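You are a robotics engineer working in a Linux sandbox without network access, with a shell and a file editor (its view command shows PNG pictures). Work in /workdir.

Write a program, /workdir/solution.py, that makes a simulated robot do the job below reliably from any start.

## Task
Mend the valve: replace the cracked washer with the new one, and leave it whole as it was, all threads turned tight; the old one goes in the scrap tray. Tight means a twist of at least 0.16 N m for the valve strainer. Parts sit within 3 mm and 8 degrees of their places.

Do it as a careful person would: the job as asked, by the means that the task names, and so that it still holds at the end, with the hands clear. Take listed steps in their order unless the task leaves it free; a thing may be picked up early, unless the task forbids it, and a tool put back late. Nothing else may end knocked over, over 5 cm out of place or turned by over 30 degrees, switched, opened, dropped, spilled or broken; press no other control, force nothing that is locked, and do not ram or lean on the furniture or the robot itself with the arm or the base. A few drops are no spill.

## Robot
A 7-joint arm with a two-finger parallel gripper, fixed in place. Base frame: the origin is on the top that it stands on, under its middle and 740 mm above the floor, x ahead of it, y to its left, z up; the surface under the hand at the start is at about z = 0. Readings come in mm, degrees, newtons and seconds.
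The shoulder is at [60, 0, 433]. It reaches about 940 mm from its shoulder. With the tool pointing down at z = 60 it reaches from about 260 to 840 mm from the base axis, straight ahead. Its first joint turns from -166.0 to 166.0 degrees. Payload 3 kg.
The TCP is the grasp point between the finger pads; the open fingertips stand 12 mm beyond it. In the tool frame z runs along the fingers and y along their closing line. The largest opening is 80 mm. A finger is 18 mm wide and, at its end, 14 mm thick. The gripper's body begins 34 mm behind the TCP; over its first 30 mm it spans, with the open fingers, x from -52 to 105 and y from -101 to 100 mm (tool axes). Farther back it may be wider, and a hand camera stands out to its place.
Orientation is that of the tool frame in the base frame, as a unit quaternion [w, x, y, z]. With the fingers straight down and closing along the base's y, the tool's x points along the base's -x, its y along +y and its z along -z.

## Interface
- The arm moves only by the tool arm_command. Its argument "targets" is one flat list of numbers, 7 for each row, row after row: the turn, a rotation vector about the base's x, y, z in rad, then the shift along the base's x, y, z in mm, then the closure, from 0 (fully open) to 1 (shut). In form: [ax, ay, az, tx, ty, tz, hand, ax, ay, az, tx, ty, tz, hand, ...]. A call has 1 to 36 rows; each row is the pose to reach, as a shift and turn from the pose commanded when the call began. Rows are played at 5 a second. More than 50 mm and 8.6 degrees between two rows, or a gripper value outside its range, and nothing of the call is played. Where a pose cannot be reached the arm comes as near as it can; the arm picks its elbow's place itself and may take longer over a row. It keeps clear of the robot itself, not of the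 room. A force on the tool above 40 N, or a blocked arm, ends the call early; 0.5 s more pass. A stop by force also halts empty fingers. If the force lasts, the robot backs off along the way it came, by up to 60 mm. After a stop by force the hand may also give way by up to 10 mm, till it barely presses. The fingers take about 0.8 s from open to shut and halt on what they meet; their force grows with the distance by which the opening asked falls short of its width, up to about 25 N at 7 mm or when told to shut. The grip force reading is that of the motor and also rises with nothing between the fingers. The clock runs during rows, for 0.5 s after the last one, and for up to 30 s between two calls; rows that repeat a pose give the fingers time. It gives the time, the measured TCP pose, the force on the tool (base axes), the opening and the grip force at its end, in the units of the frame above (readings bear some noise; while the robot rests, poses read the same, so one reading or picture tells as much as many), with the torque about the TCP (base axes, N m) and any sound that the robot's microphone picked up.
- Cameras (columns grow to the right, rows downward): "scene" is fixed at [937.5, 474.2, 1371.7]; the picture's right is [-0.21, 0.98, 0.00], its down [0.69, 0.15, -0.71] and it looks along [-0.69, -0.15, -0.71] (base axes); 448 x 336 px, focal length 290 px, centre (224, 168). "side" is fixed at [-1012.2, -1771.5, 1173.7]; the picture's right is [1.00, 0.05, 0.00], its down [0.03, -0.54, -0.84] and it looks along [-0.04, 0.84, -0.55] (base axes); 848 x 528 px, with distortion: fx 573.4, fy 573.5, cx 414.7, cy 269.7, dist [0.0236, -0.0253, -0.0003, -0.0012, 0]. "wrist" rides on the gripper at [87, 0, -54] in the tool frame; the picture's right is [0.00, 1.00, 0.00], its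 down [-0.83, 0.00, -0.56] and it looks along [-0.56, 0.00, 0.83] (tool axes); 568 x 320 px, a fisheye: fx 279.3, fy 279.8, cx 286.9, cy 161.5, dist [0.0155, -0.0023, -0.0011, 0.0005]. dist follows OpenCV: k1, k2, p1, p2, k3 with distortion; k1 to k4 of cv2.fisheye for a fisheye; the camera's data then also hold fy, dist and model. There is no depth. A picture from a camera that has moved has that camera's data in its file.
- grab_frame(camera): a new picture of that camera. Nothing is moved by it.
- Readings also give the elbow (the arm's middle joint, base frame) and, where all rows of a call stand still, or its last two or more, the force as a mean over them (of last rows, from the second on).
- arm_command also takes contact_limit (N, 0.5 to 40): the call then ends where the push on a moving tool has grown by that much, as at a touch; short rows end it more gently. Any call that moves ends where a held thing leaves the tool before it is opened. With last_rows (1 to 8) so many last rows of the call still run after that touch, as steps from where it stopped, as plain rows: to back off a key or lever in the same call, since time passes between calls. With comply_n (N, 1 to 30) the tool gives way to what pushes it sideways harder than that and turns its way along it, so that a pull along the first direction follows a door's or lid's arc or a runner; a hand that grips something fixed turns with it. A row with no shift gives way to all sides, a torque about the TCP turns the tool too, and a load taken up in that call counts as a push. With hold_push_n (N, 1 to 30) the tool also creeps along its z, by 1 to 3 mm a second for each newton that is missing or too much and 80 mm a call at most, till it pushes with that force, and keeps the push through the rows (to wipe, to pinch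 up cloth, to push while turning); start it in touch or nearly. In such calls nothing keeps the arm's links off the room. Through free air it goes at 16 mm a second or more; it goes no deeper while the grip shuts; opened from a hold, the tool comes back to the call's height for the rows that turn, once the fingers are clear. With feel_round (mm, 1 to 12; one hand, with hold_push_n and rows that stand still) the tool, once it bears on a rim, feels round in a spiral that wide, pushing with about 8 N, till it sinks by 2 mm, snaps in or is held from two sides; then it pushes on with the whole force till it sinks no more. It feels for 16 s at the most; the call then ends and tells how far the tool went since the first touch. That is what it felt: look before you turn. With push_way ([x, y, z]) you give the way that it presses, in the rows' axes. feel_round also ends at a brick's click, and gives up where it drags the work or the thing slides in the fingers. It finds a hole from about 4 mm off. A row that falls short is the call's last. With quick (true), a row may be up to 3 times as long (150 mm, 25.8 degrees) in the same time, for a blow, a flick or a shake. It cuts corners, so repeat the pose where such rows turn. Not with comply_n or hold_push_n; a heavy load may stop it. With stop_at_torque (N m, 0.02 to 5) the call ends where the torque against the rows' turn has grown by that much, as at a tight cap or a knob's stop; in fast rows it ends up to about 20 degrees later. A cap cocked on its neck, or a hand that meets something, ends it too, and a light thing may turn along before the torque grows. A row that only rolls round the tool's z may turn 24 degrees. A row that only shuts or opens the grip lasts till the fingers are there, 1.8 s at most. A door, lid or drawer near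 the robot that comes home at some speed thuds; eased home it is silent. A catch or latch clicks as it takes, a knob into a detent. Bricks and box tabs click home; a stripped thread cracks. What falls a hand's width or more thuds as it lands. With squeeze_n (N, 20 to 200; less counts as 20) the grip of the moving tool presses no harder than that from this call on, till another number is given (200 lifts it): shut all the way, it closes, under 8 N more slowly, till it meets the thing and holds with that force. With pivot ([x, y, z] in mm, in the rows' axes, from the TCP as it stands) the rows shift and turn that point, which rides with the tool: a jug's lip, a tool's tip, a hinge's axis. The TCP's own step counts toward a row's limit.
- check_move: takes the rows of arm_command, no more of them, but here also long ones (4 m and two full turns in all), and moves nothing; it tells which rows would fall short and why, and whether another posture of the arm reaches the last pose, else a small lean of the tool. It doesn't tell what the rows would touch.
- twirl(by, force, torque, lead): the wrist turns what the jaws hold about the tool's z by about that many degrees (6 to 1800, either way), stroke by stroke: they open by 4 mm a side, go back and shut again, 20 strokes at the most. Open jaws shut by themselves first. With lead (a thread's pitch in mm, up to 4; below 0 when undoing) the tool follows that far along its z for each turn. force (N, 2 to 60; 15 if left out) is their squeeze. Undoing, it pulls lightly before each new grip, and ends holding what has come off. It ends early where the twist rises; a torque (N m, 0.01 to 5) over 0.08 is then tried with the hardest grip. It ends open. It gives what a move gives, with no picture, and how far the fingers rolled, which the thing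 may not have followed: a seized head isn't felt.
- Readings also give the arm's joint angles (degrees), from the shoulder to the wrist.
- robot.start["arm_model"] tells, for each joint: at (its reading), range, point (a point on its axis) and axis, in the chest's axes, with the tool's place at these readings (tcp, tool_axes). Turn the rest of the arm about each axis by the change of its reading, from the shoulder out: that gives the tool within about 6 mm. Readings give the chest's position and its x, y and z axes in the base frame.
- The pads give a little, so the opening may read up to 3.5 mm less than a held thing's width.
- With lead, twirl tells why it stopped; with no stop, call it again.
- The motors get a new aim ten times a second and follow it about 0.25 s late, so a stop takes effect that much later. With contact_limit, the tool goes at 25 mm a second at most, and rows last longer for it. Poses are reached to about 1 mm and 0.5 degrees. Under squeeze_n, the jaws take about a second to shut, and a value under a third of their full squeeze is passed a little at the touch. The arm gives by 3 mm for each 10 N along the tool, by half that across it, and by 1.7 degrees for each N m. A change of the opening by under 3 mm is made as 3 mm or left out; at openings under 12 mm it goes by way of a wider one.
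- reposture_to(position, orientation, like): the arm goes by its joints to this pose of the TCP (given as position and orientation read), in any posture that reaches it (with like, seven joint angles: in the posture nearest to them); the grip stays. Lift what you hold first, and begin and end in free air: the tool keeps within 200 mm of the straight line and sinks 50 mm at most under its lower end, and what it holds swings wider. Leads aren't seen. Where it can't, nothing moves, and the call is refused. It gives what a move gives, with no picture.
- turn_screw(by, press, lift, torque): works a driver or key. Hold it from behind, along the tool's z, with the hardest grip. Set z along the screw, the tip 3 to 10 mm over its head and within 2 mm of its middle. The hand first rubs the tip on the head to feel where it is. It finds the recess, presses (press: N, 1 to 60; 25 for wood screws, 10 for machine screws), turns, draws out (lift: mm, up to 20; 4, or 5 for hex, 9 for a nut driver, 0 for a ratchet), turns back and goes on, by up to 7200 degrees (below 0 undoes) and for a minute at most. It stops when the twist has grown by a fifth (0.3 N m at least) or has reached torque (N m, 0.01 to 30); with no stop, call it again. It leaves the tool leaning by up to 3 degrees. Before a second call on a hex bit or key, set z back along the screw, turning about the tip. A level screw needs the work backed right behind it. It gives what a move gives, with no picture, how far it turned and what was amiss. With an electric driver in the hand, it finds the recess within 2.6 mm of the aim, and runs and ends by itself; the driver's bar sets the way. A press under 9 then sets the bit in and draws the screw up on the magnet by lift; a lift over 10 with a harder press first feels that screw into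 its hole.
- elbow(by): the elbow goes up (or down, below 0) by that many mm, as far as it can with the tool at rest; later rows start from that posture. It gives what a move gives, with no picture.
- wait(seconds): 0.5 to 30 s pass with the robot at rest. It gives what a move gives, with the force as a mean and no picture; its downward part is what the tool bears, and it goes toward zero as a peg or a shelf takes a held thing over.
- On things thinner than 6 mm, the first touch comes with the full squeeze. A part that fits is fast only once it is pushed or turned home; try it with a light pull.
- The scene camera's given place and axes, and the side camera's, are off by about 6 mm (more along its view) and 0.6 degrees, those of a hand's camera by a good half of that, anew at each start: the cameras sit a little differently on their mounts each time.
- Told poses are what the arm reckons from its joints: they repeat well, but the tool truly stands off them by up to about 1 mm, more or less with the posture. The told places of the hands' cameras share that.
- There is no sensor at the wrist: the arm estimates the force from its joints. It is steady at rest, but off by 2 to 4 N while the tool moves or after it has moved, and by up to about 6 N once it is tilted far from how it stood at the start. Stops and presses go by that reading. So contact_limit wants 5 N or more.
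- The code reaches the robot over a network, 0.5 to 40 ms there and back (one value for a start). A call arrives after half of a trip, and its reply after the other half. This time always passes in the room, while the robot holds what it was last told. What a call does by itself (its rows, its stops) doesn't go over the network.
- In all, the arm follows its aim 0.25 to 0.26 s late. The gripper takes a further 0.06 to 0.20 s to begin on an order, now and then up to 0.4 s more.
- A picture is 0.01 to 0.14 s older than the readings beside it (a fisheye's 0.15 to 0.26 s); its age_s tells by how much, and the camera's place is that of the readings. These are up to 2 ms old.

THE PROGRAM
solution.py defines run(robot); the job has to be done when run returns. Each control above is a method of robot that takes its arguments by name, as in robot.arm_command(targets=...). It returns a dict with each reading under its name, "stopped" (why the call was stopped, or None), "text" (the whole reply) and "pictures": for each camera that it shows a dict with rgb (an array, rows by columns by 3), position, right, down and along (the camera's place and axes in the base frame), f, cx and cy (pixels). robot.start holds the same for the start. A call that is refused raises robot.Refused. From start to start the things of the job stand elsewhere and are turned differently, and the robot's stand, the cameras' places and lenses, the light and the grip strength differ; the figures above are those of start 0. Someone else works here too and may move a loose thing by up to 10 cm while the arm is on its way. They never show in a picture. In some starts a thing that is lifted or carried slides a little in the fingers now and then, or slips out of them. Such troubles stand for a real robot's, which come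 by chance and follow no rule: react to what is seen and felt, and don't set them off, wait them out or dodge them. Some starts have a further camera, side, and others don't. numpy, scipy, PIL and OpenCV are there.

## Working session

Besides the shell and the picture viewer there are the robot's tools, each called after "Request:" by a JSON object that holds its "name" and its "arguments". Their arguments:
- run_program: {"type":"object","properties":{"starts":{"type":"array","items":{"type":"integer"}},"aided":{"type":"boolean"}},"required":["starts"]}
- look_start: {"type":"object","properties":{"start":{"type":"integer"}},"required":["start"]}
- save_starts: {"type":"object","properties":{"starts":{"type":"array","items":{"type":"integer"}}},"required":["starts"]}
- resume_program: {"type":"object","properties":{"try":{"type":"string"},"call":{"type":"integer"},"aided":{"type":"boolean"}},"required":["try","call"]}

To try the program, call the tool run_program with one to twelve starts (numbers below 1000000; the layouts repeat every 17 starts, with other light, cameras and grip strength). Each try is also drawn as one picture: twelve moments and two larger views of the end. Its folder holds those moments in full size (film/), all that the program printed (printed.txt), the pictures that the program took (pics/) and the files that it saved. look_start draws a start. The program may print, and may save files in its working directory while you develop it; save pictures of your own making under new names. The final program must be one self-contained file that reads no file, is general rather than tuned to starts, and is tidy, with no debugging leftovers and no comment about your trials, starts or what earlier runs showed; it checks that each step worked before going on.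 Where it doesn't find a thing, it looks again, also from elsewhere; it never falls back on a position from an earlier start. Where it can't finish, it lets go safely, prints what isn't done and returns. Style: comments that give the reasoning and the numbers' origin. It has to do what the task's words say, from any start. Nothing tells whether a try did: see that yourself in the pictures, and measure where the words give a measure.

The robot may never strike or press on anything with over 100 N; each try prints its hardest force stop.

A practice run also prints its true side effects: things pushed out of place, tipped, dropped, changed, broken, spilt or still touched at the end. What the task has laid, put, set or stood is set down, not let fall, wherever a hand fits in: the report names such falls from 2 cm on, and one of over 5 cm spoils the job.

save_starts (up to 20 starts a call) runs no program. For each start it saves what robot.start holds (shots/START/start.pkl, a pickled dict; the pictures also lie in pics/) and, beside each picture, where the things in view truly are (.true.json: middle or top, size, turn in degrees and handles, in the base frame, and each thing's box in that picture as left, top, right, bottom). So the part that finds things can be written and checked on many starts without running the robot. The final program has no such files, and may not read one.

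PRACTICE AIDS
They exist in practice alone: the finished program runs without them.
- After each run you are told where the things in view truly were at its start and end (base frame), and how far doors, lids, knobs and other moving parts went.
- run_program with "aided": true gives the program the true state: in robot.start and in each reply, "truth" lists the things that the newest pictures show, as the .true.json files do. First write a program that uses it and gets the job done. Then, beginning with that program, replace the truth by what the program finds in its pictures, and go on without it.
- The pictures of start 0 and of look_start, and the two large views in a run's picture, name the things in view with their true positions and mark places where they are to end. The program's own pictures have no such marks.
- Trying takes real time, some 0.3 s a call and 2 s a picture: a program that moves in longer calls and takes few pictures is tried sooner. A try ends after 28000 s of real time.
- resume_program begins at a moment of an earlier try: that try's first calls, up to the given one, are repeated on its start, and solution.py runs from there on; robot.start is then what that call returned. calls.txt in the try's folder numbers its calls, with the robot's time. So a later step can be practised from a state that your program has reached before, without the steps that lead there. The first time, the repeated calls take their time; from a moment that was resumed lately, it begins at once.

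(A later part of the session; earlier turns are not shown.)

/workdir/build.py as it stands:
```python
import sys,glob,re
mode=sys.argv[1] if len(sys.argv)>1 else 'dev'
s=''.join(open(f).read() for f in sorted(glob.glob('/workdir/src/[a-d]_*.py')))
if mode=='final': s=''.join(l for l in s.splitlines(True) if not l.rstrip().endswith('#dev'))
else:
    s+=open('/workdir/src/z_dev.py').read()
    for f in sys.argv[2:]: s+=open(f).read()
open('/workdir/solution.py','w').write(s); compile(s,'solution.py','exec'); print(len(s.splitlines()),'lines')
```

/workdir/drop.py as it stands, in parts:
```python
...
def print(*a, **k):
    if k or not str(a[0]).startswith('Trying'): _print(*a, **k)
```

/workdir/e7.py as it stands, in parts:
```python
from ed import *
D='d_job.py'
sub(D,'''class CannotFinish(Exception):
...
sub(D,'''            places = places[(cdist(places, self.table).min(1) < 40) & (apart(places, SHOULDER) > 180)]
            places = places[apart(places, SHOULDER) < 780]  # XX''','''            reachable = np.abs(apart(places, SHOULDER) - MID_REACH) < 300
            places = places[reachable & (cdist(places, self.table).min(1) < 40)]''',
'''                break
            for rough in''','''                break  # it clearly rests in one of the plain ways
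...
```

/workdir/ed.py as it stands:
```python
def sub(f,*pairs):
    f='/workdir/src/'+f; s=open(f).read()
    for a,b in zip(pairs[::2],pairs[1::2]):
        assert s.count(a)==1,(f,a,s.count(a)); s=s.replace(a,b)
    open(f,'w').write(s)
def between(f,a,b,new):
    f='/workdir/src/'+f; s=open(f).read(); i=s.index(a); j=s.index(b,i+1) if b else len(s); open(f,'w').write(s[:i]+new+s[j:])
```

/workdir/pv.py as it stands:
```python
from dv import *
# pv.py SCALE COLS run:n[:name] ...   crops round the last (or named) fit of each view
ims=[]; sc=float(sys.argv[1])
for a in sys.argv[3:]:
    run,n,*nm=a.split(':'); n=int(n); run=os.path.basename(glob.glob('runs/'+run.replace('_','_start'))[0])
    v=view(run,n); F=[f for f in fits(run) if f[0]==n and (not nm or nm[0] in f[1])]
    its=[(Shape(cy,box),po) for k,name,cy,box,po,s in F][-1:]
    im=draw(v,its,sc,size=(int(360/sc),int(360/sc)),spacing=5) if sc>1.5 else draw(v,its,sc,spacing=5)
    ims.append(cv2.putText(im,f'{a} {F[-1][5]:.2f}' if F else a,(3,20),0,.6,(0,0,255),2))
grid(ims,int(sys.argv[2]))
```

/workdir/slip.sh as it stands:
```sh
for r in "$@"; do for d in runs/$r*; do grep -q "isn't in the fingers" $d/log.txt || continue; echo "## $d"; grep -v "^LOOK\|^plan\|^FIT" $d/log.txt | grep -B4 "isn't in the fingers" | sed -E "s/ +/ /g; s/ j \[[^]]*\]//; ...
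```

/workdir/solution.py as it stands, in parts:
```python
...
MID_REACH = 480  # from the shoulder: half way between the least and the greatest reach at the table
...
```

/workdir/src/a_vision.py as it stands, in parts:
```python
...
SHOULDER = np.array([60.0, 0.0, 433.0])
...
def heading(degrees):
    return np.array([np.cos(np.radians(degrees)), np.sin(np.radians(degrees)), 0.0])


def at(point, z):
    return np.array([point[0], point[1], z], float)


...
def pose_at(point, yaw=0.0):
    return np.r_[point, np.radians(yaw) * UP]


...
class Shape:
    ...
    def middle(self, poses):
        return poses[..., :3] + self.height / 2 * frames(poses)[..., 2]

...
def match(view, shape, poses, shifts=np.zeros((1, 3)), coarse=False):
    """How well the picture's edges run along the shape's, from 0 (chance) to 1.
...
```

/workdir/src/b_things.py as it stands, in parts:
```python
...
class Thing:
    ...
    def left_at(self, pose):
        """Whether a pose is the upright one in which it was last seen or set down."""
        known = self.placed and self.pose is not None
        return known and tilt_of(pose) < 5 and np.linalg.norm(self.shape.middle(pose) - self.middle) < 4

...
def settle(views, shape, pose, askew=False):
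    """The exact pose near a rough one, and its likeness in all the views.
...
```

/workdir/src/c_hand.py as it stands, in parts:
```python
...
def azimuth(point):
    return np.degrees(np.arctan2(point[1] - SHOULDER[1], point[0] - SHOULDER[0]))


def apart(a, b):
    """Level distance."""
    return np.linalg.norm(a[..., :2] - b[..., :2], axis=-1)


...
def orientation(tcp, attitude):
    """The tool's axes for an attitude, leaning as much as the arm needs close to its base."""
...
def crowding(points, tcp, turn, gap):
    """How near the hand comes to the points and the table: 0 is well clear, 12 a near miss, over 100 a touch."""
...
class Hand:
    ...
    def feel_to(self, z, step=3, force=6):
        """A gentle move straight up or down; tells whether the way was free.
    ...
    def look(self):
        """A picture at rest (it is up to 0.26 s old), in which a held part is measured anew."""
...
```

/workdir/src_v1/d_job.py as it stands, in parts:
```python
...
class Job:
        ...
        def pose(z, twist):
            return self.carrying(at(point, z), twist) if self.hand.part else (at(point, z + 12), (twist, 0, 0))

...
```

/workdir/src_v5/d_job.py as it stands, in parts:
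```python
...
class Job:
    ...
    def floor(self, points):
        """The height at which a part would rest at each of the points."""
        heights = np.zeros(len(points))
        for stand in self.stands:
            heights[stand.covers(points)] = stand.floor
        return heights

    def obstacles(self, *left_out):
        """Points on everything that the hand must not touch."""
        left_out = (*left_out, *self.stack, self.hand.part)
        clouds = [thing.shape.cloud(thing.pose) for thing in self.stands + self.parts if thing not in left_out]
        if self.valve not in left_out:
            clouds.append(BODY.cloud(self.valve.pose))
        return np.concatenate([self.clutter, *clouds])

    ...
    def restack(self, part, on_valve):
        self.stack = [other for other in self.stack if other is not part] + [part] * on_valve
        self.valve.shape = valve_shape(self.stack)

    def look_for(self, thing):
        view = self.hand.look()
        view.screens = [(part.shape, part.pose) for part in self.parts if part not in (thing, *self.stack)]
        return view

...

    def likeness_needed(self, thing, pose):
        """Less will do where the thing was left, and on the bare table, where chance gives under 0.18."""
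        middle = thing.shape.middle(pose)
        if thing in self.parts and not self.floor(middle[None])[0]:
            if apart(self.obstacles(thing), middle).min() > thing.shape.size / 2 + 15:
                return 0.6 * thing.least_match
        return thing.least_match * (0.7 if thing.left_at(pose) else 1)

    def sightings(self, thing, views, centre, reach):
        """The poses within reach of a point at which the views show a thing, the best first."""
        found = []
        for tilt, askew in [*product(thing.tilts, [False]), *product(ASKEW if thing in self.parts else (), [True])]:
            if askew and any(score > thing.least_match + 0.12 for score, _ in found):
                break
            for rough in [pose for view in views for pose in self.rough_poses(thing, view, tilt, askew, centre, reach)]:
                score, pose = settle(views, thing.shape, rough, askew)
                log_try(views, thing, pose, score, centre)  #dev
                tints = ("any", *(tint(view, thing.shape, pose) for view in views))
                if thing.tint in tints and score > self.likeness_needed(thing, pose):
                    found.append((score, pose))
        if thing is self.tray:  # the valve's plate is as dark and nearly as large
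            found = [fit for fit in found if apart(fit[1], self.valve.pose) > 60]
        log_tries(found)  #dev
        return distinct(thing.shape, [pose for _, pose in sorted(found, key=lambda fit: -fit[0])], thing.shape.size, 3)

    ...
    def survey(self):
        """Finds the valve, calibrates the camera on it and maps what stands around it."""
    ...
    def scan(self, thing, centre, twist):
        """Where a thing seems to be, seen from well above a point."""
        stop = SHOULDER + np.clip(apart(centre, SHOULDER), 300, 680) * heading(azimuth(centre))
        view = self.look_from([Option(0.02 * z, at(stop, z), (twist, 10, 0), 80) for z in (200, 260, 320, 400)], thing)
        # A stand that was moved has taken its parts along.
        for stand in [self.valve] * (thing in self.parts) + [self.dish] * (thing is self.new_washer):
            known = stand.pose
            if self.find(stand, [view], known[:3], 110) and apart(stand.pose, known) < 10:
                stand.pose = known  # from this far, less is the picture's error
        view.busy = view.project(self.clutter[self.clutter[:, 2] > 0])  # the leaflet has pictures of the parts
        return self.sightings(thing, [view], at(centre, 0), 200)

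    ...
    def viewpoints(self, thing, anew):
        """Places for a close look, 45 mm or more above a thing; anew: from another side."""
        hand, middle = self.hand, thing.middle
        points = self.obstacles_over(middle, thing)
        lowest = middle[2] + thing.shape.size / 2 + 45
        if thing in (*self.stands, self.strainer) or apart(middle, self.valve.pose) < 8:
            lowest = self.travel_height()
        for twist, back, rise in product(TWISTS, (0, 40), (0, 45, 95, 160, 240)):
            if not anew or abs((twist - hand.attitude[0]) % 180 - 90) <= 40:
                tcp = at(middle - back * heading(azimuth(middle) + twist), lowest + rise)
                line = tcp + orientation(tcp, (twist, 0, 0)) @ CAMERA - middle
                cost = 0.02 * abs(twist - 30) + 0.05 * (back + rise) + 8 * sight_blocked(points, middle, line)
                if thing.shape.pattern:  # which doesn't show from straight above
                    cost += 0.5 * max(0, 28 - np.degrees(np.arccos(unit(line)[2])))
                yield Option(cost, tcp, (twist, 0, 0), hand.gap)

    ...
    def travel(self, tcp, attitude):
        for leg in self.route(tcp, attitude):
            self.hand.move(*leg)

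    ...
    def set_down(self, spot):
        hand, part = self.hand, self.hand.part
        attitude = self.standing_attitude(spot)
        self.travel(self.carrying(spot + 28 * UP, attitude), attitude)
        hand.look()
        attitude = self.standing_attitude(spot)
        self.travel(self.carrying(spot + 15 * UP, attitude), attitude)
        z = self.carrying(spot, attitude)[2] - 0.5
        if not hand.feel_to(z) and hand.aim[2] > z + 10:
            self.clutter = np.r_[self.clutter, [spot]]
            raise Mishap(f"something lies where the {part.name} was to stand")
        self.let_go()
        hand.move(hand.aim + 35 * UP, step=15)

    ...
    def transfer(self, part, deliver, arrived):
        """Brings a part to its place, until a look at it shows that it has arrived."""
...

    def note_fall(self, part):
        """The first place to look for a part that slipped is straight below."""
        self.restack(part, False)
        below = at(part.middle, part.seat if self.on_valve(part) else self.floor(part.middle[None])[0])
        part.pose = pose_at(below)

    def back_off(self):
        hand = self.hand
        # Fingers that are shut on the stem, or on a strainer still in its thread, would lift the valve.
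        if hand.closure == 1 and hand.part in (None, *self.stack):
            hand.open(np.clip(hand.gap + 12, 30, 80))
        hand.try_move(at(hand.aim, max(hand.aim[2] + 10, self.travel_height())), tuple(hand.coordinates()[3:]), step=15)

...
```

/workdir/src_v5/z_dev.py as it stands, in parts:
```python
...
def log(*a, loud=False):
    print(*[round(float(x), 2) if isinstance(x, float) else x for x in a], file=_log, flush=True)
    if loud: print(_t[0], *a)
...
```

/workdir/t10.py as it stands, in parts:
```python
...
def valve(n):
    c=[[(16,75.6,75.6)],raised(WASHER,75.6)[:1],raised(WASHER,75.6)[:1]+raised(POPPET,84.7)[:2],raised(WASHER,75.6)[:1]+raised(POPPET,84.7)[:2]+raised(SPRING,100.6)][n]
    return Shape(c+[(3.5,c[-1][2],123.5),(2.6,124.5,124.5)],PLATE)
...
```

```bash
cd /workdir && cat > after.sh <<'E'
# after.sh RUN N : plans and fits after the first slip
grep -E "^(FIT|plan|MIS|=====|reposture)" runs/$1/log.txt | grep -m1 -A$2 "${3:-isn't in the fingers}" | sed -E "s/ +/ /g; s/([0-9]{2})\.[0-9]*/\1/g; s/\[('[a-z]+'(, )?)+\] //; s/\[ /[/g; s/ \]/]/g" | cut -c1-90
E
sed -i "s/\${3:-isn't in the fingers}/\${3:-in the fingers}/" after.sh; sh after.sh 038_start117 70; echo; sh after.sh 038_start119 22
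```

```text
MISHAP the strainer isn't in the fingers
===== strainer park
plan 2.0 2.0 [415 158 200] [30 0 0] 30 0
FIT 13 strainer 0.27 [392 208 26] tilt 19 mid [392 196 60] no
plan 4.0 4.0 [437 192 200] [30 10 0] 80 0
FIT 14 valve 0.67 [422 252 -0.05] tilt 0.0 mid [423 252 62] OK
FIT 14 strainer 0.3 [422 252 18] tilt 0.0 mid [422 252 55] no
plan 4.0 4.0 [437 192 200] [170 10 0] 80 0
FIT 15 valve 0.65 [423 252 0.75] tilt 0.0 mid [423 252 63] OK
FIT 15 strainer 0.44 [396 61 73] tilt 179 mid [396 61 36] OK
plan 2.0 2.0 [365 35 200] [30 0 0] 30 0
FIT 16 strainer 0.41 [396 60 73] tilt 179 mid [396 61 36] OK
plan 3.0 3.0 [356 67 200] [-20 0 0] 30 0
FIT 17 strainer 0.44 [396 61 73] tilt 179 mid [396 61 36] OK
===== spring park
reposture [511 313 420]
plan 0.0 0.0 [422 252 160] [30 0 0] 30 0
FIT 18 valve 0.71 [422 251 0.11] tilt 0.0 mid [422 252 62] OK
FIT 18 spring 0.63 [422 250 100] tilt 0.13 mid [422 250 112] OK
plan 0.0 0.0 [422 250 118] [30 0 0] 23 0
plan 0.0 0.0 [558 87 18] [30 -0.12 0.] 24 0
plan 0.0 0.0 [558 87 18] [30 -0.12 0.] 24 0
===== spring park
plan 0.0 0.0 [558 87 68] [30 0 0] 25 0
FIT 20 spring 0.57 [558 87 -1.03] tilt 0.28 mid [558 87 11] OK
===== poppet park
plan 0.0 0.0 [422 251 160] [30 0 0] 25 0
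FIT 21 valve 0.74 [422 252 0.34] tilt 0.0 mid [422 252 62] OK
FIT 21 poppet 0.69 [422 252 85] tilt 0.11 mid [422 252 93] OK
plan 0.0 0.0 [422 252 102] [30 0 0] 27 0
plan 0.0 0.0 [632 86 17] [30 -0.49 0.] 28 0
FIT 22 held poppet 0.74 [633 87 26] tilt 0.44 [-0.42 0. 0.66] [0. 0.]
plan 0.0 0.0 [632 86 17] [30 -0.5 -0.04] 28 0
===== poppet park
plan 0.0 0.0 [633 86 69] [30 0 0] 29 0
FIT 23 poppet 0.73 [632 86 -0.1] tilt 0.28 mid [632 86 7.8] OK
===== cracked washer scrap
plan 0.0 0.0 [422 252 160] [30 0 0] 29 0
FIT 24 valve 0.76 [422 251 -0.21] tilt 0.0 mid [422 251 62] OK
FIT 24 cracked washer 0.68 [422 251 75] tilt 0.05 mid [422 251 79] OK
plan 3.53 3.53 [422 251 92] [30 0 0] 43 0
plan 0.0 0.0 [598 208 164] [30 0 0] 31 0
FIT 25 held cracked washer 0.42 [598 208 146] tilt 0.6 [-0.27 -0.3 -0.43] [0. 0.]
FIT 25 scrap tray 0.96 [598 209 -2.15] tilt 0.0 mid [598 209 10] OK
plan 0.0 0.0 [597 209 20] [30 0.13 0.03] 43 0
FIT 26 held cracked washer 0.5 [598 209 32] tilt 0.47 [0.3 0.26 0.2] [0. 0.]
plan 0.0 0.0 [597 209 21] [30 0.25 0.03] 43 0
===== cracked washer scrap
plan 0.0 0.0 [598 210 69] [30 0 0] 45 0
FIT 27 scrap tray 0.97 [597 210 -1.79] tilt 0.0 mid [597 210 10] OK
FIT 27 cracked washer 0.77 [598 209 3.96] tilt 0.1 mid [598 210 8.5] OK
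===== new washer fit
plan 0.0 0.0 [251 213 70] [30 0 0] 45 0
FIT 28 dish 0.8 [248 205 -0.39] tilt 0.0 mid [248 205 4.6] OK
FIT 28 new washer 0.92 [252 212 3.89] tilt 0.25 mid [252 212 8.4] OK
plan 0.2 0.2 [252 212 17] [40 0 0] 43 0
plan 0.0 0.0 [422 251 161] [30 0 0] 32 0
FIT 29 held new washer 0.78 [422 252 146] tilt 0.71 [-1.38 -0.1 1.25] [0. 0.]
FIT 29 valve 0.76 [422 251 0.05] tilt 0.0 mid [422 252 62] OK
plan 0.0 0.0 [421 250 90] [30 0.28 0.24] 44 0
===== new washer fit
plan 0.0 0.0 [422 251 160] [30 0 0] 44 0
FIT 30 valve 0.77 [422 251 -0.02] tilt 0.0 mid [422 251 62] OK
FIT 30 new washer 0.64 [421 251 75] tilt 0.11 mid [421 251 80] OK
===== poppet fit
plan 0.0 0.0 [632 86 70] [30 0 0] 44 0
FIT 31 poppet 0.74 [632 86 -0.11] tilt 0.32 mid [632 86 7.8] OK
plan 0.0 0.0 [632 86 17] [30 0 0] 27 0
plan 0.0 0.0 [422 251 164] [30 0 0] 16 0
FIT 32 held poppet 0.76 [422 252 147] tilt 0.49 [-0.52 0.01 0.18] [0. 0.]
FIT 32 valve 0.75 [422 251 0.12] tilt 0.0 mid [422 251 62] OK

MISHAP the strainer isn't in the fingers
===== strainer fit
plan 2.0 2.0 [251 287 200] [30 0 0] 35 0
FIT 37 strainer 0.45 [252 331 25] tilt 90 mid [237 364 25] OK
plan 3.0 3.0 [208 336 200] [-20 0 0] 35 0
FIT 38 strainer 0.45 [252 331 25] tilt 90 mid [236 364 25] OK
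plan 36 36 [229 381 25] [50 20 0] 62 0
plan 15 15 [234 343 60] [80 -45 0.] 62 0
FIT 39 held strainer 0.69 [252 328 37] tilt 25 [0.77 -0.03 1.63] [0. 0.]
plan 15 15 [234 342 62] [80 -45 0.] 62 0
===== strainer fit
plan 0.47 0.47 [240 338 160] [30 0 0] 64 0
FIT 40 strainer 0.42 [250 332 -0.05] tilt 0.14 mid [250 332 36] OK
plan 1.94 1.94 [250 332 160] [-20 0 0] 64 0
FIT 41 strainer 0.44 [250 332 -0.06] tilt 0.15 mid [250 332 36] OK
plan 0.0 0.0 [250 332 54] [30 0 0] 62 0
plan 0.0 0.0 [176 493 200] [30 0 0] 51 0
FIT 42 held strainer 0.61 [177 491 144] tilt 0.58 [0.5 -0.86 0.84] [0. 0.]
FIT 42 valve 0.71 [177 493 -0.14] tilt 0.0 mid [177 493 62] OK
plan 0.0 0.0 [176 493 113] [30 0.01 0.41] 63 0
===== strainer fit
plan 0.0 0.0 [177 493 160] [30 0 0] 65 0
FIT 43 valve 0.79 [176 492 0.26] tilt 0.0 mid [176 492 65] OK
```

```bash
cd /workdir && grep -E "^(FIT|MIS|=====|reposture|calib)" runs/038_start122/log.txt | sed -E "s/ +/ /g; s/([0-9]{2}\.[0-9])[0-9]*/\1/g; s/\[('[a-z]+'(, )?)+\] mid \[[^]]*\]//; s/\[ /[/g; s/ \]/]/g" | cut -c1-100 | sed -n '7p;19,75p'; grep -B9 -A3 "MISS spring" runs/038_start122/log.txt | grep -v "^LOOK\|^plan\|^FIT" | sed -E "s/ +/ /g; s/ j \[[^]]*\]//; s/ Tz [-0-9.]*//" | cut -c1-100
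```

```text
calibrated [0.61 0.96 5.43] [-0.21 0.19 0.7] [453.7 154.0 0. 0. 0. 0.51] [0.74 0.79 0.61 0.77 0.69]
===== strainer park
FIT 14 strainer 0.27 [361.6 340.2 3.65] tilt 24.1  OK
FIT 15 strainer 0.29 [363.8 304.6 -0.09] tilt 0.62  OK
FIT 16 strainer 0.29 [363.9 304.4 -0.09] tilt 0.55  OK
===== spring park
FIT 17 valve 0.68 [453.7 153.9 0.48] tilt 0.0  OK
FIT 17 spring 0.44 [453.7 153.4 101.0] tilt 0.0  OK
===== spring park
FIT 19 spring 0.5 [520.0 362.6 3.89] tilt 45.0  OK
FIT 20 spring 0.42 [515.0 349.7 -1.] tilt 0.0  OK
===== poppet park
FIT 21 valve 0.7 [453.4 154. 0.57] tilt 0.0  OK
FIT 21 poppet 0.66 [453.3 153.9 85.2] tilt 0.08  OK
MISHAP the poppet isn't in the fingers
===== poppet park
FIT 22 valve 0.58 [452.0 154.5 0.45] tilt 0.0  OK
FIT 22 poppet 0.66 [451.3 154.6 85.1] tilt 0.1  OK
FIT 23 valve 0.51 [451.9 154.8 0.52] tilt 0.0  OK
FIT 23 poppet 0.63 [451.3 154.6 85.1] tilt 0.11  OK
FIT 24 held poppet 0.65 [439.0 18.9 27.5] tilt 0.62 [-0.41 -0.13 0.44] [0. 1.5]
===== poppet park
FIT 25 poppet 0.69 [438.0 18.5 -0.08] tilt 0.16  OK
===== cracked washer scrap
FIT 26 valve 0.66 [451.8 154.2 0.48] tilt 0.0  OK
FIT 26 cracked washer 0.59 [452.4 153.6 76.0] tilt 0.04  OK
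FIT 27 held cracked washer 0.48 [348.4 -27.9 145.9] tilt 3.87 [-1.09 -0.3 0.75] [0. 0.]
FIT 27 scrap tray 0.56 [350.4 -28.4 -2.3] tilt 0.0  OK
FIT 28 held cracked washer 0.52 [350.5 -28.5 32.4] tilt 0.79 [0.08 0.09 -0.39] [0. 0.]
===== cracked washer scrap
FIT 29 scrap tray 0.62 [350.4 -28.1 -1.83] tilt 0.0  OK
FIT 29 cracked washer 0.74 [350.5 -28.9 4.] tilt 0.33  OK
===== new washer fit
FIT 30 dish 0.9 [595.3 256.7 -1.93] tilt 0.0  OK
FIT 30 new washer 0.91 [594.6 256.2 3.91] tilt 0.08  OK
FIT 31 held new washer 0.54 [452.9 154.6 146.9] tilt 0.16 [-1.31 -0.51 1.11] [0. 0.]
FIT 31 valve 0.69 [452.0 154.1 0.81] tilt 0.0  OK
===== new washer fit
FIT 32 valve 0.62 [451.5 153.8 0.79] tilt 0.0  OK
FIT 32 new washer 0.63 [451.1 153.3 76.3] tilt 0.25  OK
===== poppet fit
FIT 33 poppet 0.7 [438.1 18.4 -0.07] tilt 0.11  OK
FIT 34 held poppet 0.68 [452.5 154.1 146.8] tilt 0.98 [-0.74 -0.63 0.32] [0. 1.5]
FIT 34 valve 0.58 [451.7 153.8 0.75] tilt 0.0  OK
===== poppet fit
FIT 35 valve 0.64 [452.0 153.9 0.62] tilt 0.0  OK
FIT 35 poppet 0.62 [451.8 153.6 85.3] tilt 0.05  OK
===== spring fit
FIT 36 spring 0.46 [515.0 350.2 -1.] tilt 0.0  OK
FIT 37 valve 0.64 [451.6 154. 0.47] tilt 0.0  OK
MISS spring
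FIT 38 valve 0.62 [451.7 154.0 0.46] tilt 0.0  OK
MISS spring
FIT 39 valve 0.62 [451.8 154.0 0.44] tilt 0.0  OK
===== spring fit
FIT 40 valve 0.7 [452.0 154.1 0.24] tilt 0.0  OK
FIT 40 spring 0.5 [452.5 153.6 100.8] tilt 0.0  OK
===== strainer fit
move [451.79 154.12 152.77] [30. 0.03 0. ] 
 t 452.6 p [451.3, 154.3, 152.6] F [-0.8, 2.5, 0.1] gap 12.2 34.3 
move [451.79 154.12 136.77] [30. 0.03 0. ] {'contact_limit': 5}
 t 453.8 p [451.8, 154.2, 151.0] F [-1.0, 1.3, 1.1] gap 12.2 33.8 ["stopped in row 3: the force on t
move [451.79 154.12 136.77] [30. 0.03 0. ] {'contact_limit': 5}
 t 454.9 p [451.9, 154.2, 151.0] F [-1.0, 1.2, 1.0] gap 12.2 33.8 ["stopped in row 3: the force on t
MISS spring
move [451.79 154.12 150.77] [30. 0.03 0. ] {'contact_limit': 10}
 t 455.7 p [451.9, 154.3, 151.0] F [-1.1, 1.3, 0.7] gap 12.2 33.7 
--
move [451.81 154.14 152.76] [30. 0.03 0. ] 
 t 458.8 p [452.0, 154.5, 152.5] F [-1.4, 2.8, 0.5] gap 12.2 33.9 
move [451.81 154.14 136.76] [30. 0.03 0. ] {'contact_limit': 5}
 t 460.1 p [452.1, 154.5, 150.8] F [-1.0, 3.3, 0.8] gap 12.2 33.9 ["stopped in row 4: the force on t
move [451.81 154.14 136.76] [30. 0.03 0. ] {'contact_limit': 5}
 t 461.1 p [452.1, 154.5, 150.8] F [-1.7, 2.7, 1.3] gap 12.2 34.0 ["stopped in row 3: the force on t
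MISS spring
move [451.81 154.14 150.76] [30. 0.03 0. ] {'contact_limit': 10}
 t 461.9 p [452.1, 154.5, 150.8] F [-1.6, 2.8, 0.8] gap 12.2 33.8 
```

```bash
cd /workdir && grep -A12 "^FIT 39" runs/038_start122/log.txt | grep -v "^LOOK\|^plan\|^FIT" | sed -E "s/ +/ /g; s/ Tz [-0-9.]*//" | cut -c1-120; grep -A12 "^FIT 36" runs/038_start122/log.txt | grep -v "^LOOK\|^plan\|^FIT" | sed -E "s/ +/ /g; s/ j \[[^]]*\]//; s/ Tz [-0-9.]*//" | cut -c1-100; python pv.py 1 2 038_122:37 038_122:39 038_122:14 038_122:19
```

```text
move [453.29 155.87 152.74] [30. 0.03 0. ] 
 t 465.0 p [453.3, 156.2, 152.9] F [-1.6, 1.6, -0.1] gap 12.2 33.7 j [ 8 16 11 150 -13 14 -21] 
move [453.29 155.87 136.74] [30. 0.03 0. ] {'contact_limit': 5}
 t 467.7 p [453.6, 156.2, 136.8] F [-1.4, 0.1, -1.0] gap 12.2 33.8 j [ 10 19 9 150 -14 12 -19] 
move [453.29 155.87 119.14] [30. 0.03 0. ] {'contact_limit': 8}
 t 469.4 p [453.3, 155.2, 126.8] F [-1.4, 0.4, 0.4] gap 12.2 33.6 j [ 10 21 8 149 -16 11 -18] ["stopped in row 5: the fo
move [453.29 155.87 119.14] [30. 0.03 0. ] {'contact_limit': 8}
 t 470.4 p [453.6, 155.2, 126.8] F [-1.4, 0.5, 0.2] gap 12.2 34.1 j [ 10 21 8 149 -16 11 -18] ["stopped in row 3: the fo
open 25.5
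 t 471.6 p [453.6, 155.2, 126.7] F [-1.5, 0.5, -0.1] gap 25.1 0.0 j [ 10 21 8 149 -16 11 -18] 
move [453.29 155.87 160. ] [30. 0.03 0. ] 
open 23.5
 t 441.2 p [514.7, 350.3, 67.9] F [-0.8, 0.3, 0.3] gap 23.2 0.1 
move [515.01 350.28 47. ] [30 0 0] 
 t 441.9 p [515.3, 350.1, 46.6] F [-1.0, 0.6, 0.3] gap 23.2 0.0 
move [515.01 350.28 17. ] [30 0 0] {'contact_limit': 8}
 t 444.0 p [515.1, 350.4, 16.7] F [-0.5, 1.2, 0.7] gap 23.2 0.1 
open 0.0
 t 445.4 p [515.1, 350.4, 16.8] F [-0.4, 1.1, 0.9] gap 12.7 34.1 
move [515.01 350.28 37. ] [30 0 0] {'contact_limit': 10}
 t 446.9 p [515.5, 350.0, 36.6] F [0.0, 1.2, 0.2] gap 12.2 33.6 
```

View /workdir/v/m.png

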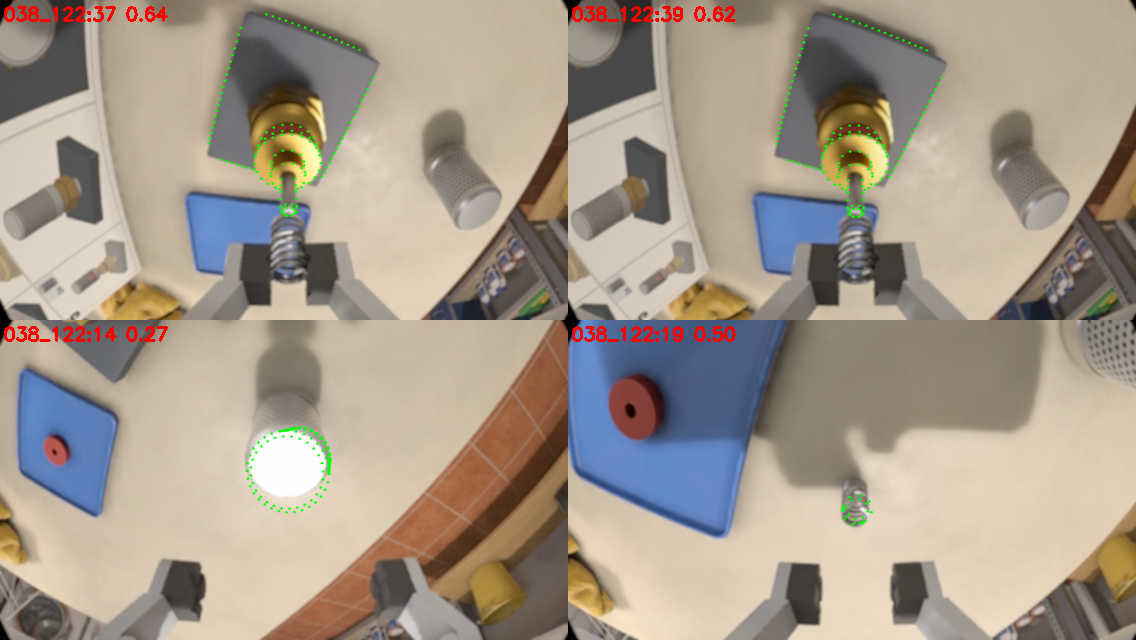

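```bash
cd /workdir && cat drop.py; cat > x4.py <<'E'

def run(robot):
    job = Job(robot); job.survey(); s = job.strainer
    job.transfer(s, job.park, job.parked); hand = job.hand; true = s.pose.copy()
    for twist in (30, -40):
        out = []
        for z, back in ((200, 40), (160, 0), (160, 40), (120, 0), (120, 40), (100, 20)):
            tcp = at(s.middle - back * heading(azimuth(s.middle) + twist), z)
            if crowding(job.obstacles(), tcp, orientation(tcp, (twist, 0, 0)), hand.gap) > 10: out.append('-'); continue
            job.travel(tcp, (twist, 0, 0)); v = job.look_for(s)
            sc, p = settle([v], s.shape, true)
            out.append(f'{z}/{back}: {sc:.2f} (m {match(v, s.shape, p[None]).item():.2f})')
        print(twist, *out)
E
python build.py dev x4.py
```

```text
# stress test of the recovery: the fingers lose the part at random moments
RATE = {'strainer': .015, 'spring': .025, 'poppet': .025, 'cracked washer': .02, 'new washer': .025}
_rng = np.random.default_rng(); _H = []; _budget = [0]
_hi = Hand.__init__
def _init(s, r): _hi(s, r); _H.append(s)
Hand.__init__ = _init
_tr = Job.transfer
def _transfer(s, *a): _budget[0] = 1; _H.append(s); return _tr(s, *a)
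Job.transfer = _transfer
def _cmd(s, targets, **k):
    h = _H[0]; rows = np.array(targets).reshape(-1, 7)
    if h.part and h.part not in _H[-1].stack and _budget[0] and len(rows) > 1:
        hit = np.flatnonzero(_rng.random(len(rows)) < RATE[h.part.name] * (0.5 if k else 2.5))
        if len(hit):
            _budget[0] -= 1
            i = hit[0]; rows = np.r_[rows, rows[-1:], rows[-1:]][:min(i + 3, 36)]; rows[i:, 6] = max(0, 1 - (h.width + 8) / 80)
            r = s.r.arm_command(targets=rows.ravel().tolist(), **k)
            log('FORCED DROP', h.part.name, h.aim + rows[i, 3:6], 'row', i, 'of', len(targets) // 7, 'valve off', float(apart(h.aim + rows[i, 3:6], _H[-1].valve.pose)))
            r = dict(r); r['stopped'] = r['text'] = 'forced'; r['finger_gap'] = h.width + 8
            return r
    return s.r.arm_command(targets=targets, **k)
_Spy.arm_command = _cmd
_print = print
def print(*a, **k):
    if k or not str(a[0]).startswith('Trying'): _print(*a, **k)
1510 lines
```

Request:
{"name": "run_program", "arguments": {"starts": [122,103,19]}}

```text
start 122: the program ran to its end; ended at 257 s after 147 calls; force stops 0; side effects: none; picture: runs/039_start122/film.png
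truly, at the start (base frame, mm): foot valve middle [453.0, 155.0, 63.0], turned -150.0 degrees; new washer middle [594.0, 257.0, 9.0], turned 134.0 degrees; valve strainer middle [453.0, 155.0, 95.0], turned -150.0 degrees; scrap tray inside top [351.0, -28.0, 4.0], turned -145.0 degrees; foot valve leaflet middle [672.0, 4.0, 133.0], turned -139.0 degrees; scrap tray middle [351.0, -28.0, 13.0], turned -145.0 degrees; yellow banana plug middle [501.0, -277.0, 45.0], turned -135.0 degrees; blue banana plug middle [472.0, -306.0, 45.0], turned -135.0 degrees; red banana plug middle [443.0, -335.0, 45.0], turned -135.0 degrees; yellow test lead middle [356.0, -277.0, 13.0]; red test lead middle [337.0, -286.0, 18.0]; black banana plug middle [414.0, -364.0, 45.0], turned -135.0 degrees
truly, at the end (base frame, mm): foot valve middle [453.0, 155.0, 63.0], turned -150.0 degrees; new washer middle [594.0, 257.0, 9.0], turned 134.0 degrees; valve poppet middle [453.0, 155.0, 93.0], turned -150.0 degrees; valve spring middle [453.0, 154.0, 113.0], turned -150.0 degrees; valve strainer middle [316.0, 287.0, 37.0], turned -74.0 degrees; cracked washer middle [453.0, 155.0, 80.0], turned -150.0 degrees; scrap tray inside top [351.0, -28.0, 4.0], turned -145.0 degrees; valve parts dish middle [594.0, 257.0, 5.0], turned -136.0 degrees; scrap tray middle [351.0, -28.0, 13.0], turned -145.0 degrees; foot valve leaflet middle [672.0, 4.0, 133.0], turned -139.0 degrees
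30 200/40: 0.27 (m 0.55) 160/0: 0.26 (m 0.48) 160/40: 0.32 (m 0.57) 120/0: 0.03 (m 0.02) 120/40: 0.04 (m 0.02) 100/20: 0.02 (m 0.02)
-40 200/40: 0.01 (m -0.05) 160/0: 0.00 (m -0.04) 160/40: 0.02 (m -0.01) 120/0: 0.00 (m -0.03) 120/40: 0.02 (m 0.04) 100/20: 0.02 (m 0.03)

start 103: the program ran to its end; ended at 264 s after 162 calls; force stops 0; side effects: none; picture: runs/039_start103/film.png
truly, at the start (base frame, mm): foot valve middle [435.0, -85.0, 63.0], turned -17.0 degrees; new washer middle [266.0, -7.0, 9.0], turned -131.0 degrees; valve strainer middle [435.0, -85.0, 95.0], turned -17.0 degrees; scrap tray inside top [508.0, -242.0, 4.0], turned -32.0 degrees; foot valve leaflet middle [596.0, 101.0, 133.0], turned -30.0 degrees; yellow fish t-shirt middle [282.0, 321.0, 32.0], its own corners (two of the hem, then the upper outer ends) [[275.0, 302.0, 21.0], [294.0, 313.0, 1.0], [252.0, 377.0, 1.0], [373.0, 264.0, 8.0]], the middle of its top edge [328.0, 362.0, 1.0], 19% lying open; valve parts dish middle [266.0, -7.0, 5.0], turned -41.0 degrees
truly, at the end (base frame, mm): foot valve middle [435.0, -86.0, 63.0], turned -17.0 degrees; new washer middle [266.0, -7.0, 9.0], turned -131.0 degrees; valve poppet middle [435.0, -86.0, 93.0], turned -17.0 degrees; valve strainer middle [300.0, -235.0, 37.0], turned 27.0 degrees; scrap tray inside top [508.0, -242.0, 4.0], turned -32.0 degrees; scrap tray middle [508.0, -242.0, 13.0], turned -32.0 degrees; valve parts dish middle [266.0, -7.0, 5.0], turned -41.0 degrees; foot valve leaflet middle [596.0, 101.0, 133.0], turned -30.0 degrees
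30 200/40: 0.28 (m 0.50) 160/0: 0.38 (m 0.57) 160/40: 0.27 (m 0.37) 120/0: 0.36 (m 0.40) 120/40: 0.39 (m 0.36) 100/20: 0.48 (m 0.49)
-40 200/40: 0.30 (m 0.53) 160/0: 0.35 (m 0.56) 160/40: 0.39 (m 0.54) 120/0: 0.47 (m 0.55) 120/40: 0.47 (m 0.52) 100/20: 0.53 (m 0.55)

start 19: the program ran to its end; ended at 220 s after 141 calls; force stops 0; side effects: none; picture: runs/039_start19/film.png
truly, at the start (base frame, mm): foot valve middle [242.0, 484.0, 63.0], turned -106.0 degrees; new washer middle [142.0, 646.0, 9.0], turned 178.0 degrees; valve strainer middle [242.0, 484.0, 95.0], turned -106.0 degrees; scrap tray inside top [168.0, 320.0, 4.0], turned -83.0 degrees; foot valve leaflet middle [436.0, 503.0, 133.0], turned -87.0 degrees; scrap tray middle [168.0, 320.0, 13.0], turned -83.0 degrees; yellow banana plug middle [500.0, 209.0, 45.0], turned -90.0 degrees; blue banana plug middle [500.0, 168.0, 45.0], turned -90.0 degrees; valve parts dish middle [142.0, 646.0, 5.0], turned -92.0 degrees; red banana plug middle [500.0, 127.0, 45.0], turned -90.0 degrees; yellow test lead middle [397.0, 106.0, 13.0]; red test lead middle [391.0, 86.0, 18.0]; black banana plug middle [500.0, 86.0, 45.0], turned -90.0 degrees
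truly, at the end (base frame, mm): foot valve middle [242.0, 484.0, 63.0], turned -106.0 degrees; new washer middle [142.0, 646.0, 9.0], turned 178.0 degrees; valve poppet middle [242.0, 484.0, 93.0], turned -106.0 degrees; valve strainer middle [16.0, 468.0, 37.0], turned -30.0 degrees; cracked washer middle [242.0, 484.0, 80.0], turned -106.0 degrees; scrap tray inside top [168.0, 320.0, 4.0], turned -83.0 degrees; scrap tray middle [168.0, 320.0, 13.0], turned -83.0 degrees; valve parts dish middle [142.0, 646.0, 5.0], turned -92.0 degrees; foot valve leaflet middle [436.0, 503.0, 133.0], turned -87.0 degrees
30 200/40: 0.29 (m 0.54) 160/0: 0.35 (m 0.58) 160/40: 0.36 (m 0.52) 120/0: 0.45 (m 0.53) 120/40: 0.47 (m 0.53) 100/20: 0.53 (m 0.56)
-40 200/40: 0.27 (m 0.45) 160/0: 0.34 (m 0.53) 160/40: 0.31 (m 0.43) 120/0: 0.38 (m 0.46) 120/40: 0.38 (m 0.43) 100/20: 0.40 (m 0.41)
```

```bash
cd /workdir && cat > e8.py <<'E'
from ed import *
D='d_job.py'
sub(D,'''        if thing in (*self.stands, self.strainer) or apart(middle, self.valve.pose) < 8:
''','''        if thing in self.stands or apart(middle, self.valve.pose) < 30:
''',
'''            reachable = np.abs(apart(places, SHOULDER) - MID_REACH) < 300
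            places = places[reachable & (cdist(places, self.table).min(1) < 40)]
''','''            # A part lies within the arm's reach, on or near the bare table, and not inside the valve's body.
            reachable = np.abs(apart(places, SHOULDER) - MID_REACH) < 300
            places = places[reachable & (cdist(places, self.table).min(1) < 40) & (apart(places, self.valve.pose) > 25)]
''',
'''    def likeness_needed(self, thing, pose):
        """Less will do where the thing was left, and on the bare table, where chance gives under 0.18."""
''','''    def likeness_needed(self, thing, pose, hint):
        """Less will do on the bare table, where chance gives under 0.18, where the thing was left, and for a hint."""
''',
'(0.7 if thing.left_at(pose) else 1)','(0.7 if hint or thing.left_at(pose) else 1)',
'''    def sightings(self, thing, views, centre, reach):
''','''    def sightings(self, thing, views, centre, reach, hint=False):
''',
'self.likeness_needed(thing, pose):','self.likeness_needed(thing, pose, hint):',
'''        """Where a thing seems to be, seen from well above a point."""
''','''        """Hints of where a thing is, seen from well above a point; each needs a closer look."""
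''',
'at(centre, 0), 200)','at(centre, 0), 200, hint=True)',
'''        if not hand.feel_to(z) and hand.aim[2] > z + 10:
''','''        if not hand.feel_to(z) and hand.aim[2] > z + 14:  # it may have slid that far and still be held
''')
between(D,'    def note_fall','    def back_off','''    def note_fall(self, part):
        """The first place to look for a part that slipped is straight below.

        But before the hand goes low near the valve, it has to know that the strainer isn't perched on the stem.
        """
        self.restack(part, False)
        if apart(part.middle, self.valve.pose) < (100 if part is self.strainer else 8):
            part.pose = pose_at(at(self.valve.pose, part.seat))
        else:
            part.pose = pose_at(at(part.middle, self.floor(part.middle[None])[0]))

''')
E
python e8.py; awk 'length>120 && !/#dev/ {print FILENAME": "FNR": "length}' src/[a-d]*.py; sed "s/^RATE.*/RATE = {'strainer': .04, 'spring': .0, 'poppet': .0, 'cracked washer': .0, 'new washer': .0}/" drop.py > drop2.py; python build.py dev drop2.py
```

```text
1529 lines
```

Request:
{"name": "run_program", "arguments": {"starts": [19,122,103,127,128,129]}}

```text
start 19: the program ran to its end; ended at 1107 s after 508 calls; force stops 0; side effects: none; picture: runs/040_start19/film.png
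truly, at the start (base frame, mm): foot valve middle [242.0, 484.0, 63.0], turned -106.0 degrees; new washer middle [142.0, 646.0, 9.0], turned 178.0 degrees; valve strainer middle [242.0, 484.0, 95.0], turned -106.0 degrees; scrap tray inside top [168.0, 320.0, 4.0], turned -83.0 degrees; foot valve leaflet middle [436.0, 503.0, 133.0], turned -87.0 degrees; scrap tray middle [168.0, 320.0, 13.0], turned -83.0 degrees; yellow banana plug middle [500.0, 209.0, 45.0], turned -90.0 degrees; blue banana plug middle [500.0, 168.0, 45.0], turned -90.0 degrees; valve parts dish middle [142.0, 646.0, 5.0], turned -92.0 degrees; red banana plug middle [500.0, 127.0, 45.0], turned -90.0 degrees; yellow test lead middle [397.0, 106.0, 13.0]; red test lead middle [391.0, 86.0, 18.0]; black banana plug middle [500.0, 86.0, 45.0], turned -90.0 degrees
truly, at the end (base frame, mm): foot valve middle [242.0, 484.0, 63.0], turned -106.0 degrees; new washer middle [241.0, 483.0, 80.0], turned 164.0 degrees; valve poppet middle [242.0, 483.0, 93.0], turned -104.0 degrees; valve spring middle [242.0, 483.0, 113.0], turned -103.0 degrees; valve strainer middle [100.0, 459.0, 37.0], turned -179.0 degrees; cracked washer middle [166.0, 321.0, 9.0], turned -84.0 degrees; scrap tray inside top [168.0, 320.0, 4.0], turned -83.0 degrees; scrap tray middle [168.0, 320.0, 13.0], turned -83.0 degrees; valve parts dish middle [142.0, 646.0, 5.0], turned -92.0 degrees; foot valve leaflet middle [436.0, 503.0, 133.0], turned -87.0 degrees
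Stopped: the strainer didn't get to its place. Not done: screw the strainer tight.

start 122: the program ran to its end; ended at 847 s after 473 calls; force stops 0; side effects: none; picture: runs/040_start122/film.png
truly, at the start (base frame, mm): foot valve middle [453.0, 155.0, 63.0], turned -150.0 degrees; new washer middle [594.0, 257.0, 9.0], turned 134.0 degrees; valve strainer middle [453.0, 155.0, 95.0], turned -150.0 degrees; scrap tray inside top [351.0, -28.0, 4.0], turned -145.0 degrees; foot valve leaflet middle [672.0, 4.0, 133.0], turned -139.0 degrees; scrap tray middle [351.0, -28.0, 13.0], turned -145.0 degrees; yellow banana plug middle [501.0, -277.0, 45.0], turned -135.0 degrees; blue banana plug middle [472.0, -306.0, 45.0], turned -135.0 degrees; red banana plug middle [443.0, -335.0, 45.0], turned -135.0 degrees; yellow test lead middle [356.0, -277.0, 13.0]; red test lead middle [337.0, -286.0, 18.0]; black banana plug middle [414.0, -364.0, 45.0], turned -135.0 degrees
truly, at the end (base frame, mm): foot valve middle [453.0, 155.0, 63.0], turned -152.0 degrees; new washer middle [452.0, 154.0, 80.0], turned 124.0 degrees; valve strainer middle [453.0, 155.0, 95.0], turned -55.0 degrees; cracked washer middle [350.0, -29.0, 9.0], turned -177.0 degrees; scrap tray inside top [351.0, -28.0, 4.0], turned -145.0 degrees; foot valve leaflet middle [672.0, 4.0, 133.0], turned -139.0 degrees; valve parts dish middle [595.0, 256.0, 5.0], turned -136.0 degrees; scrap tray middle [351.0, -28.0, 13.0], turned -145.0 degrees
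400.8 MISS new washer
408.9 MISS new washer
The valve is mended.

start 103: the program ran to its end; ended at 929 s after 536 calls; force stops 0; side effects: none; picture: runs/040_start103/film.png
truly, at the start (base frame, mm): foot valve middle [435.0, -85.0, 63.0], turned -17.0 degrees; new washer middle [266.0, -7.0, 9.0], turned -131.0 degrees; valve strainer middle [435.0, -85.0, 95.0], turned -17.0 degrees; scrap tray inside top [508.0, -242.0, 4.0], turned -32.0 degrees; foot valve leaflet middle [596.0, 101.0, 133.0], turned -30.0 degrees; yellow fish t-shirt middle [282.0, 321.0, 32.0], its own corners (two of the hem, then the upper outer ends) [[275.0, 302.0, 21.0], [294.0, 313.0, 1.0], [252.0, 377.0, 1.0], [373.0, 264.0, 8.0]], the middle of its top edge [328.0, 362.0, 1.0], 19% lying open; valve parts dish middle [266.0, -7.0, 5.0], turned -41.0 degrees
truly, at the end (base frame, mm): foot valve middle [434.0, -84.0, 63.0], turned -18.0 degrees; new washer middle [434.0, -84.0, 80.0], turned 120.0 degrees; valve strainer middle [434.0, -84.0, 95.0], turned 56.0 degrees; cracked washer middle [508.0, -242.0, 9.0], turned -31.0 degrees; scrap tray inside top [508.0, -242.0, 4.0], turned -32.0 degrees; foot valve leaflet middle [596.0, 101.0, 133.0], turned -30.0 degrees; scrap tray middle [508.0, -242.0, 13.0], turned -32.0 degrees; valve parts dish middle [266.0, -7.0, 5.0], turned -41.0 degrees
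The valve is mended.

start 127: the program ran to its end; ended at 1101 s after 484 calls; force stops 13, the hardest at 67 N; side effects: valve strainer on the floor; picture: runs/040_start127/film.png
truly, at the start (base frame, mm): foot valve middle [437.0, 216.0, 63.0], turned -124.0 degrees; new washer middle [561.0, 360.0, 9.0], turned 127.0 degrees; valve strainer middle [437.0, 216.0, 95.0], turned -124.0 degrees; scrap tray inside top [351.0, 95.0, 4.0], turned -133.0 degrees; scrap tray middle [351.0, 95.0, 13.0], turned -133.0 degrees
truly, at the end (base frame, mm): foot valve middle [437.0, 216.0, 63.0], turned -124.0 degrees; new washer middle [437.0, 216.0, 80.0], turned 132.0 degrees; valve strainer middle [-54.0, 36.0, -714.0], turned -69.0 degrees; scrap tray inside top [351.0, 95.0, 4.0], turned -133.0 degrees; cotton pillow slip middle [1004.0, -200.0, 140.0], its own corners [[1032.0, -2.0, 140.0], [820.0, -208.0, 140.0], [970.0, -379.0, 140.0], [1182.0, -173.0, 140.0]], 100% lying open; foot valve leaflet middle [647.0, 30.0, 133.0], turned -128.0 degrees; ironing board middle [1026.0, -176.0, -301.0], turned -135.0 degrees; iron heat dial middle [1257.0, 55.0, 218.0], turned to 0.0 degrees (shut 0.0, open 270.0); iron middle [1246.0, 44.0, 215.0], turned 45.0 degrees; yellow banana plug middle [501.0, -206.0, 45.0], turned -135.0 degrees
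truly, parts that move: pink sewing box left lid wing turns from 90 (shut) to 0 (open) degrees: 0 at the start, 0 to 0 on the way, 0 at the end; pink sewing box lid turns from 90 (shut) to 0 (open) degrees: 0 at the start, 0 to 0 on the way, 0 at the end; pink sewing box right lid wing turns from 90 (shut) to 0 (open) degrees: 0 at the start, 0 to 0 on the way, 0 at the end; pink sewing box lid flap turns from 90 (shut) to 0 (open) degrees: 0 at the start, 0 to 0 on the way, 0 at the end; iron heat dial turns from 0 (shut) to 270 (open) degrees: 0 at the start, 0 to 0 on the way, 0 at the end
Stopped: the strainer didn't get to its place. Not done: screw the strainer tight.

start 128: the program ran to its end; ended at 620 s after 354 calls; force stops 0; side effects: none; picture: runs/040_start128/film.png
truly, at the start (base frame, mm): foot valve middle [415.0, 161.0, 63.0], turned -3.0 degrees; new washer middle [253.0, 204.0, 9.0], turned -79.0 degrees; valve strainer middle [415.0, 161.0, 95.0], turned -3.0 degrees; scrap tray inside top [584.0, 207.0, 4.0], turned -5.0 degrees; scrap tray middle [584.0, 207.0, 13.0], turned -5.0 degrees; foot valve leaflet middle [347.0, 406.0, 133.0], turned 0.0 degrees; valve parts dish middle [253.0, 204.0, 5.0], turned 11.0 degrees
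truly, at the end (base frame, mm): foot valve middle [415.0, 161.0, 63.0], turned -4.0 degrees; new washer middle [414.0, 161.0, 80.0], turned -103.0 degrees; valve strainer middle [415.0, 161.0, 95.0], turned -92.0 degrees; cracked washer middle [584.0, 208.0, 9.0], turned -6.0 degrees; scrap tray inside top [584.0, 207.0, 4.0], turned -5.0 degrees; foot valve leaflet middle [347.0, 406.0, 133.0], turned 0.0 degrees; valve parts dish middle [253.0, 204.0, 5.0], turned 11.0 degrees; scrap tray middle [584.0, 207.0, 13.0], turned -5.0 degrees
truly, parts that move: pink sewing box inner wall turns from 90 (shut) to 0 (open) degrees: 0 at the start, 0 to 0 on the way, 0 at the end; pink sewing box front wall turns from 90 (shut) to 0 (open) degrees: -0 at the start, -0 to -0 on the way, -0 at the end; pink sewing box left front ear turns from 90 (shut) to 0 (open) degrees: -0 at the start, -0 to -0 on the way, -0 at the end; pink sewing box left side turns from 90 (shut) to 0 (open) degrees: 0 at the start, 0 to 0 on the way, 0 at the end; pink sewing box back wall turns from 90 (shut) to 0 (open) degrees: -0 at the start, -0 to -0 on the way, -0 at the end; pink sewing box left back ear turns from 90 (shut) to 0 (open) degrees: 0 at the start, 0 to 0 on the way, 0 at the end; pink sewing box lid turns from 90 (shut) to 0 (open) degrees: 0 at the start, 0 to 0 on the way, 0 at the end
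The valve is mended.

start 129: the program ran to its end; ended at 627 s after 377 calls; force stops 0; side effects: none; picture: runs/040_start129/film.png
truly, at the start (base frame, mm): foot valve middle [239.0, 495.0, 63.0], turned -81.0 degrees; new washer middle [180.0, 660.0, 9.0], turned 180.0 degrees; valve strainer middle [239.0, 495.0, 95.0], turned -81.0 degrees; scrap tray inside top [212.0, 322.0, 4.0], turned -93.0 degrees; foot valve leaflet middle [420.0, 477.0, 133.0], turned -90.0 degrees; scrap tray middle [212.0, 322.0, 13.0], turned -93.0 degrees; valve parts dish middle [180.0, 660.0, 5.0], turned -90.0 degrees
truly, at the end (base frame, mm): foot valve middle [239.0, 495.0, 63.0], turned -82.0 degrees; new washer middle [240.0, 494.0, 80.0], turned 170.0 degrees; valve strainer middle [239.0, 495.0, 95.0], turned -163.0 degrees; cracked washer middle [215.0, 317.0, 9.0], turned -57.0 degrees; scrap tray inside top [212.0, 322.0, 4.0], turned -93.0 degrees; foot valve leaflet middle [420.0, 477.0, 133.0], turned -90.0 degrees; scrap tray middle [212.0, 322.0, 13.0], turned -93.0 degrees; valve parts dish middle [180.0, 660.0, 5.0], turned -90.0 degrees; yellow banana plug middle [500.0, 208.0, 45.0], turned -90.0 degrees
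truly, parts that move: pink sewing box left front ear turns from 90 (shut) to 0 (open) degrees: -0 at the start, -0 to -0 on the way, -0 at the end; pink sewing box left side turns from 90 (shut) to 0 (open) degrees: 0 at the start, 0 to 0 on the way, 0 at the end; pink sewing box left back ear turns from 90 (shut) to 0 (open) degrees: 0 at the start, 0 to 0 on the way, 0 at the end; pink sewing box left lid wing turns from 90 (shut) to 0 (open) degrees: 0 at the start, 0 to 0 on the way, 0 at the end
The valve is mended.
```

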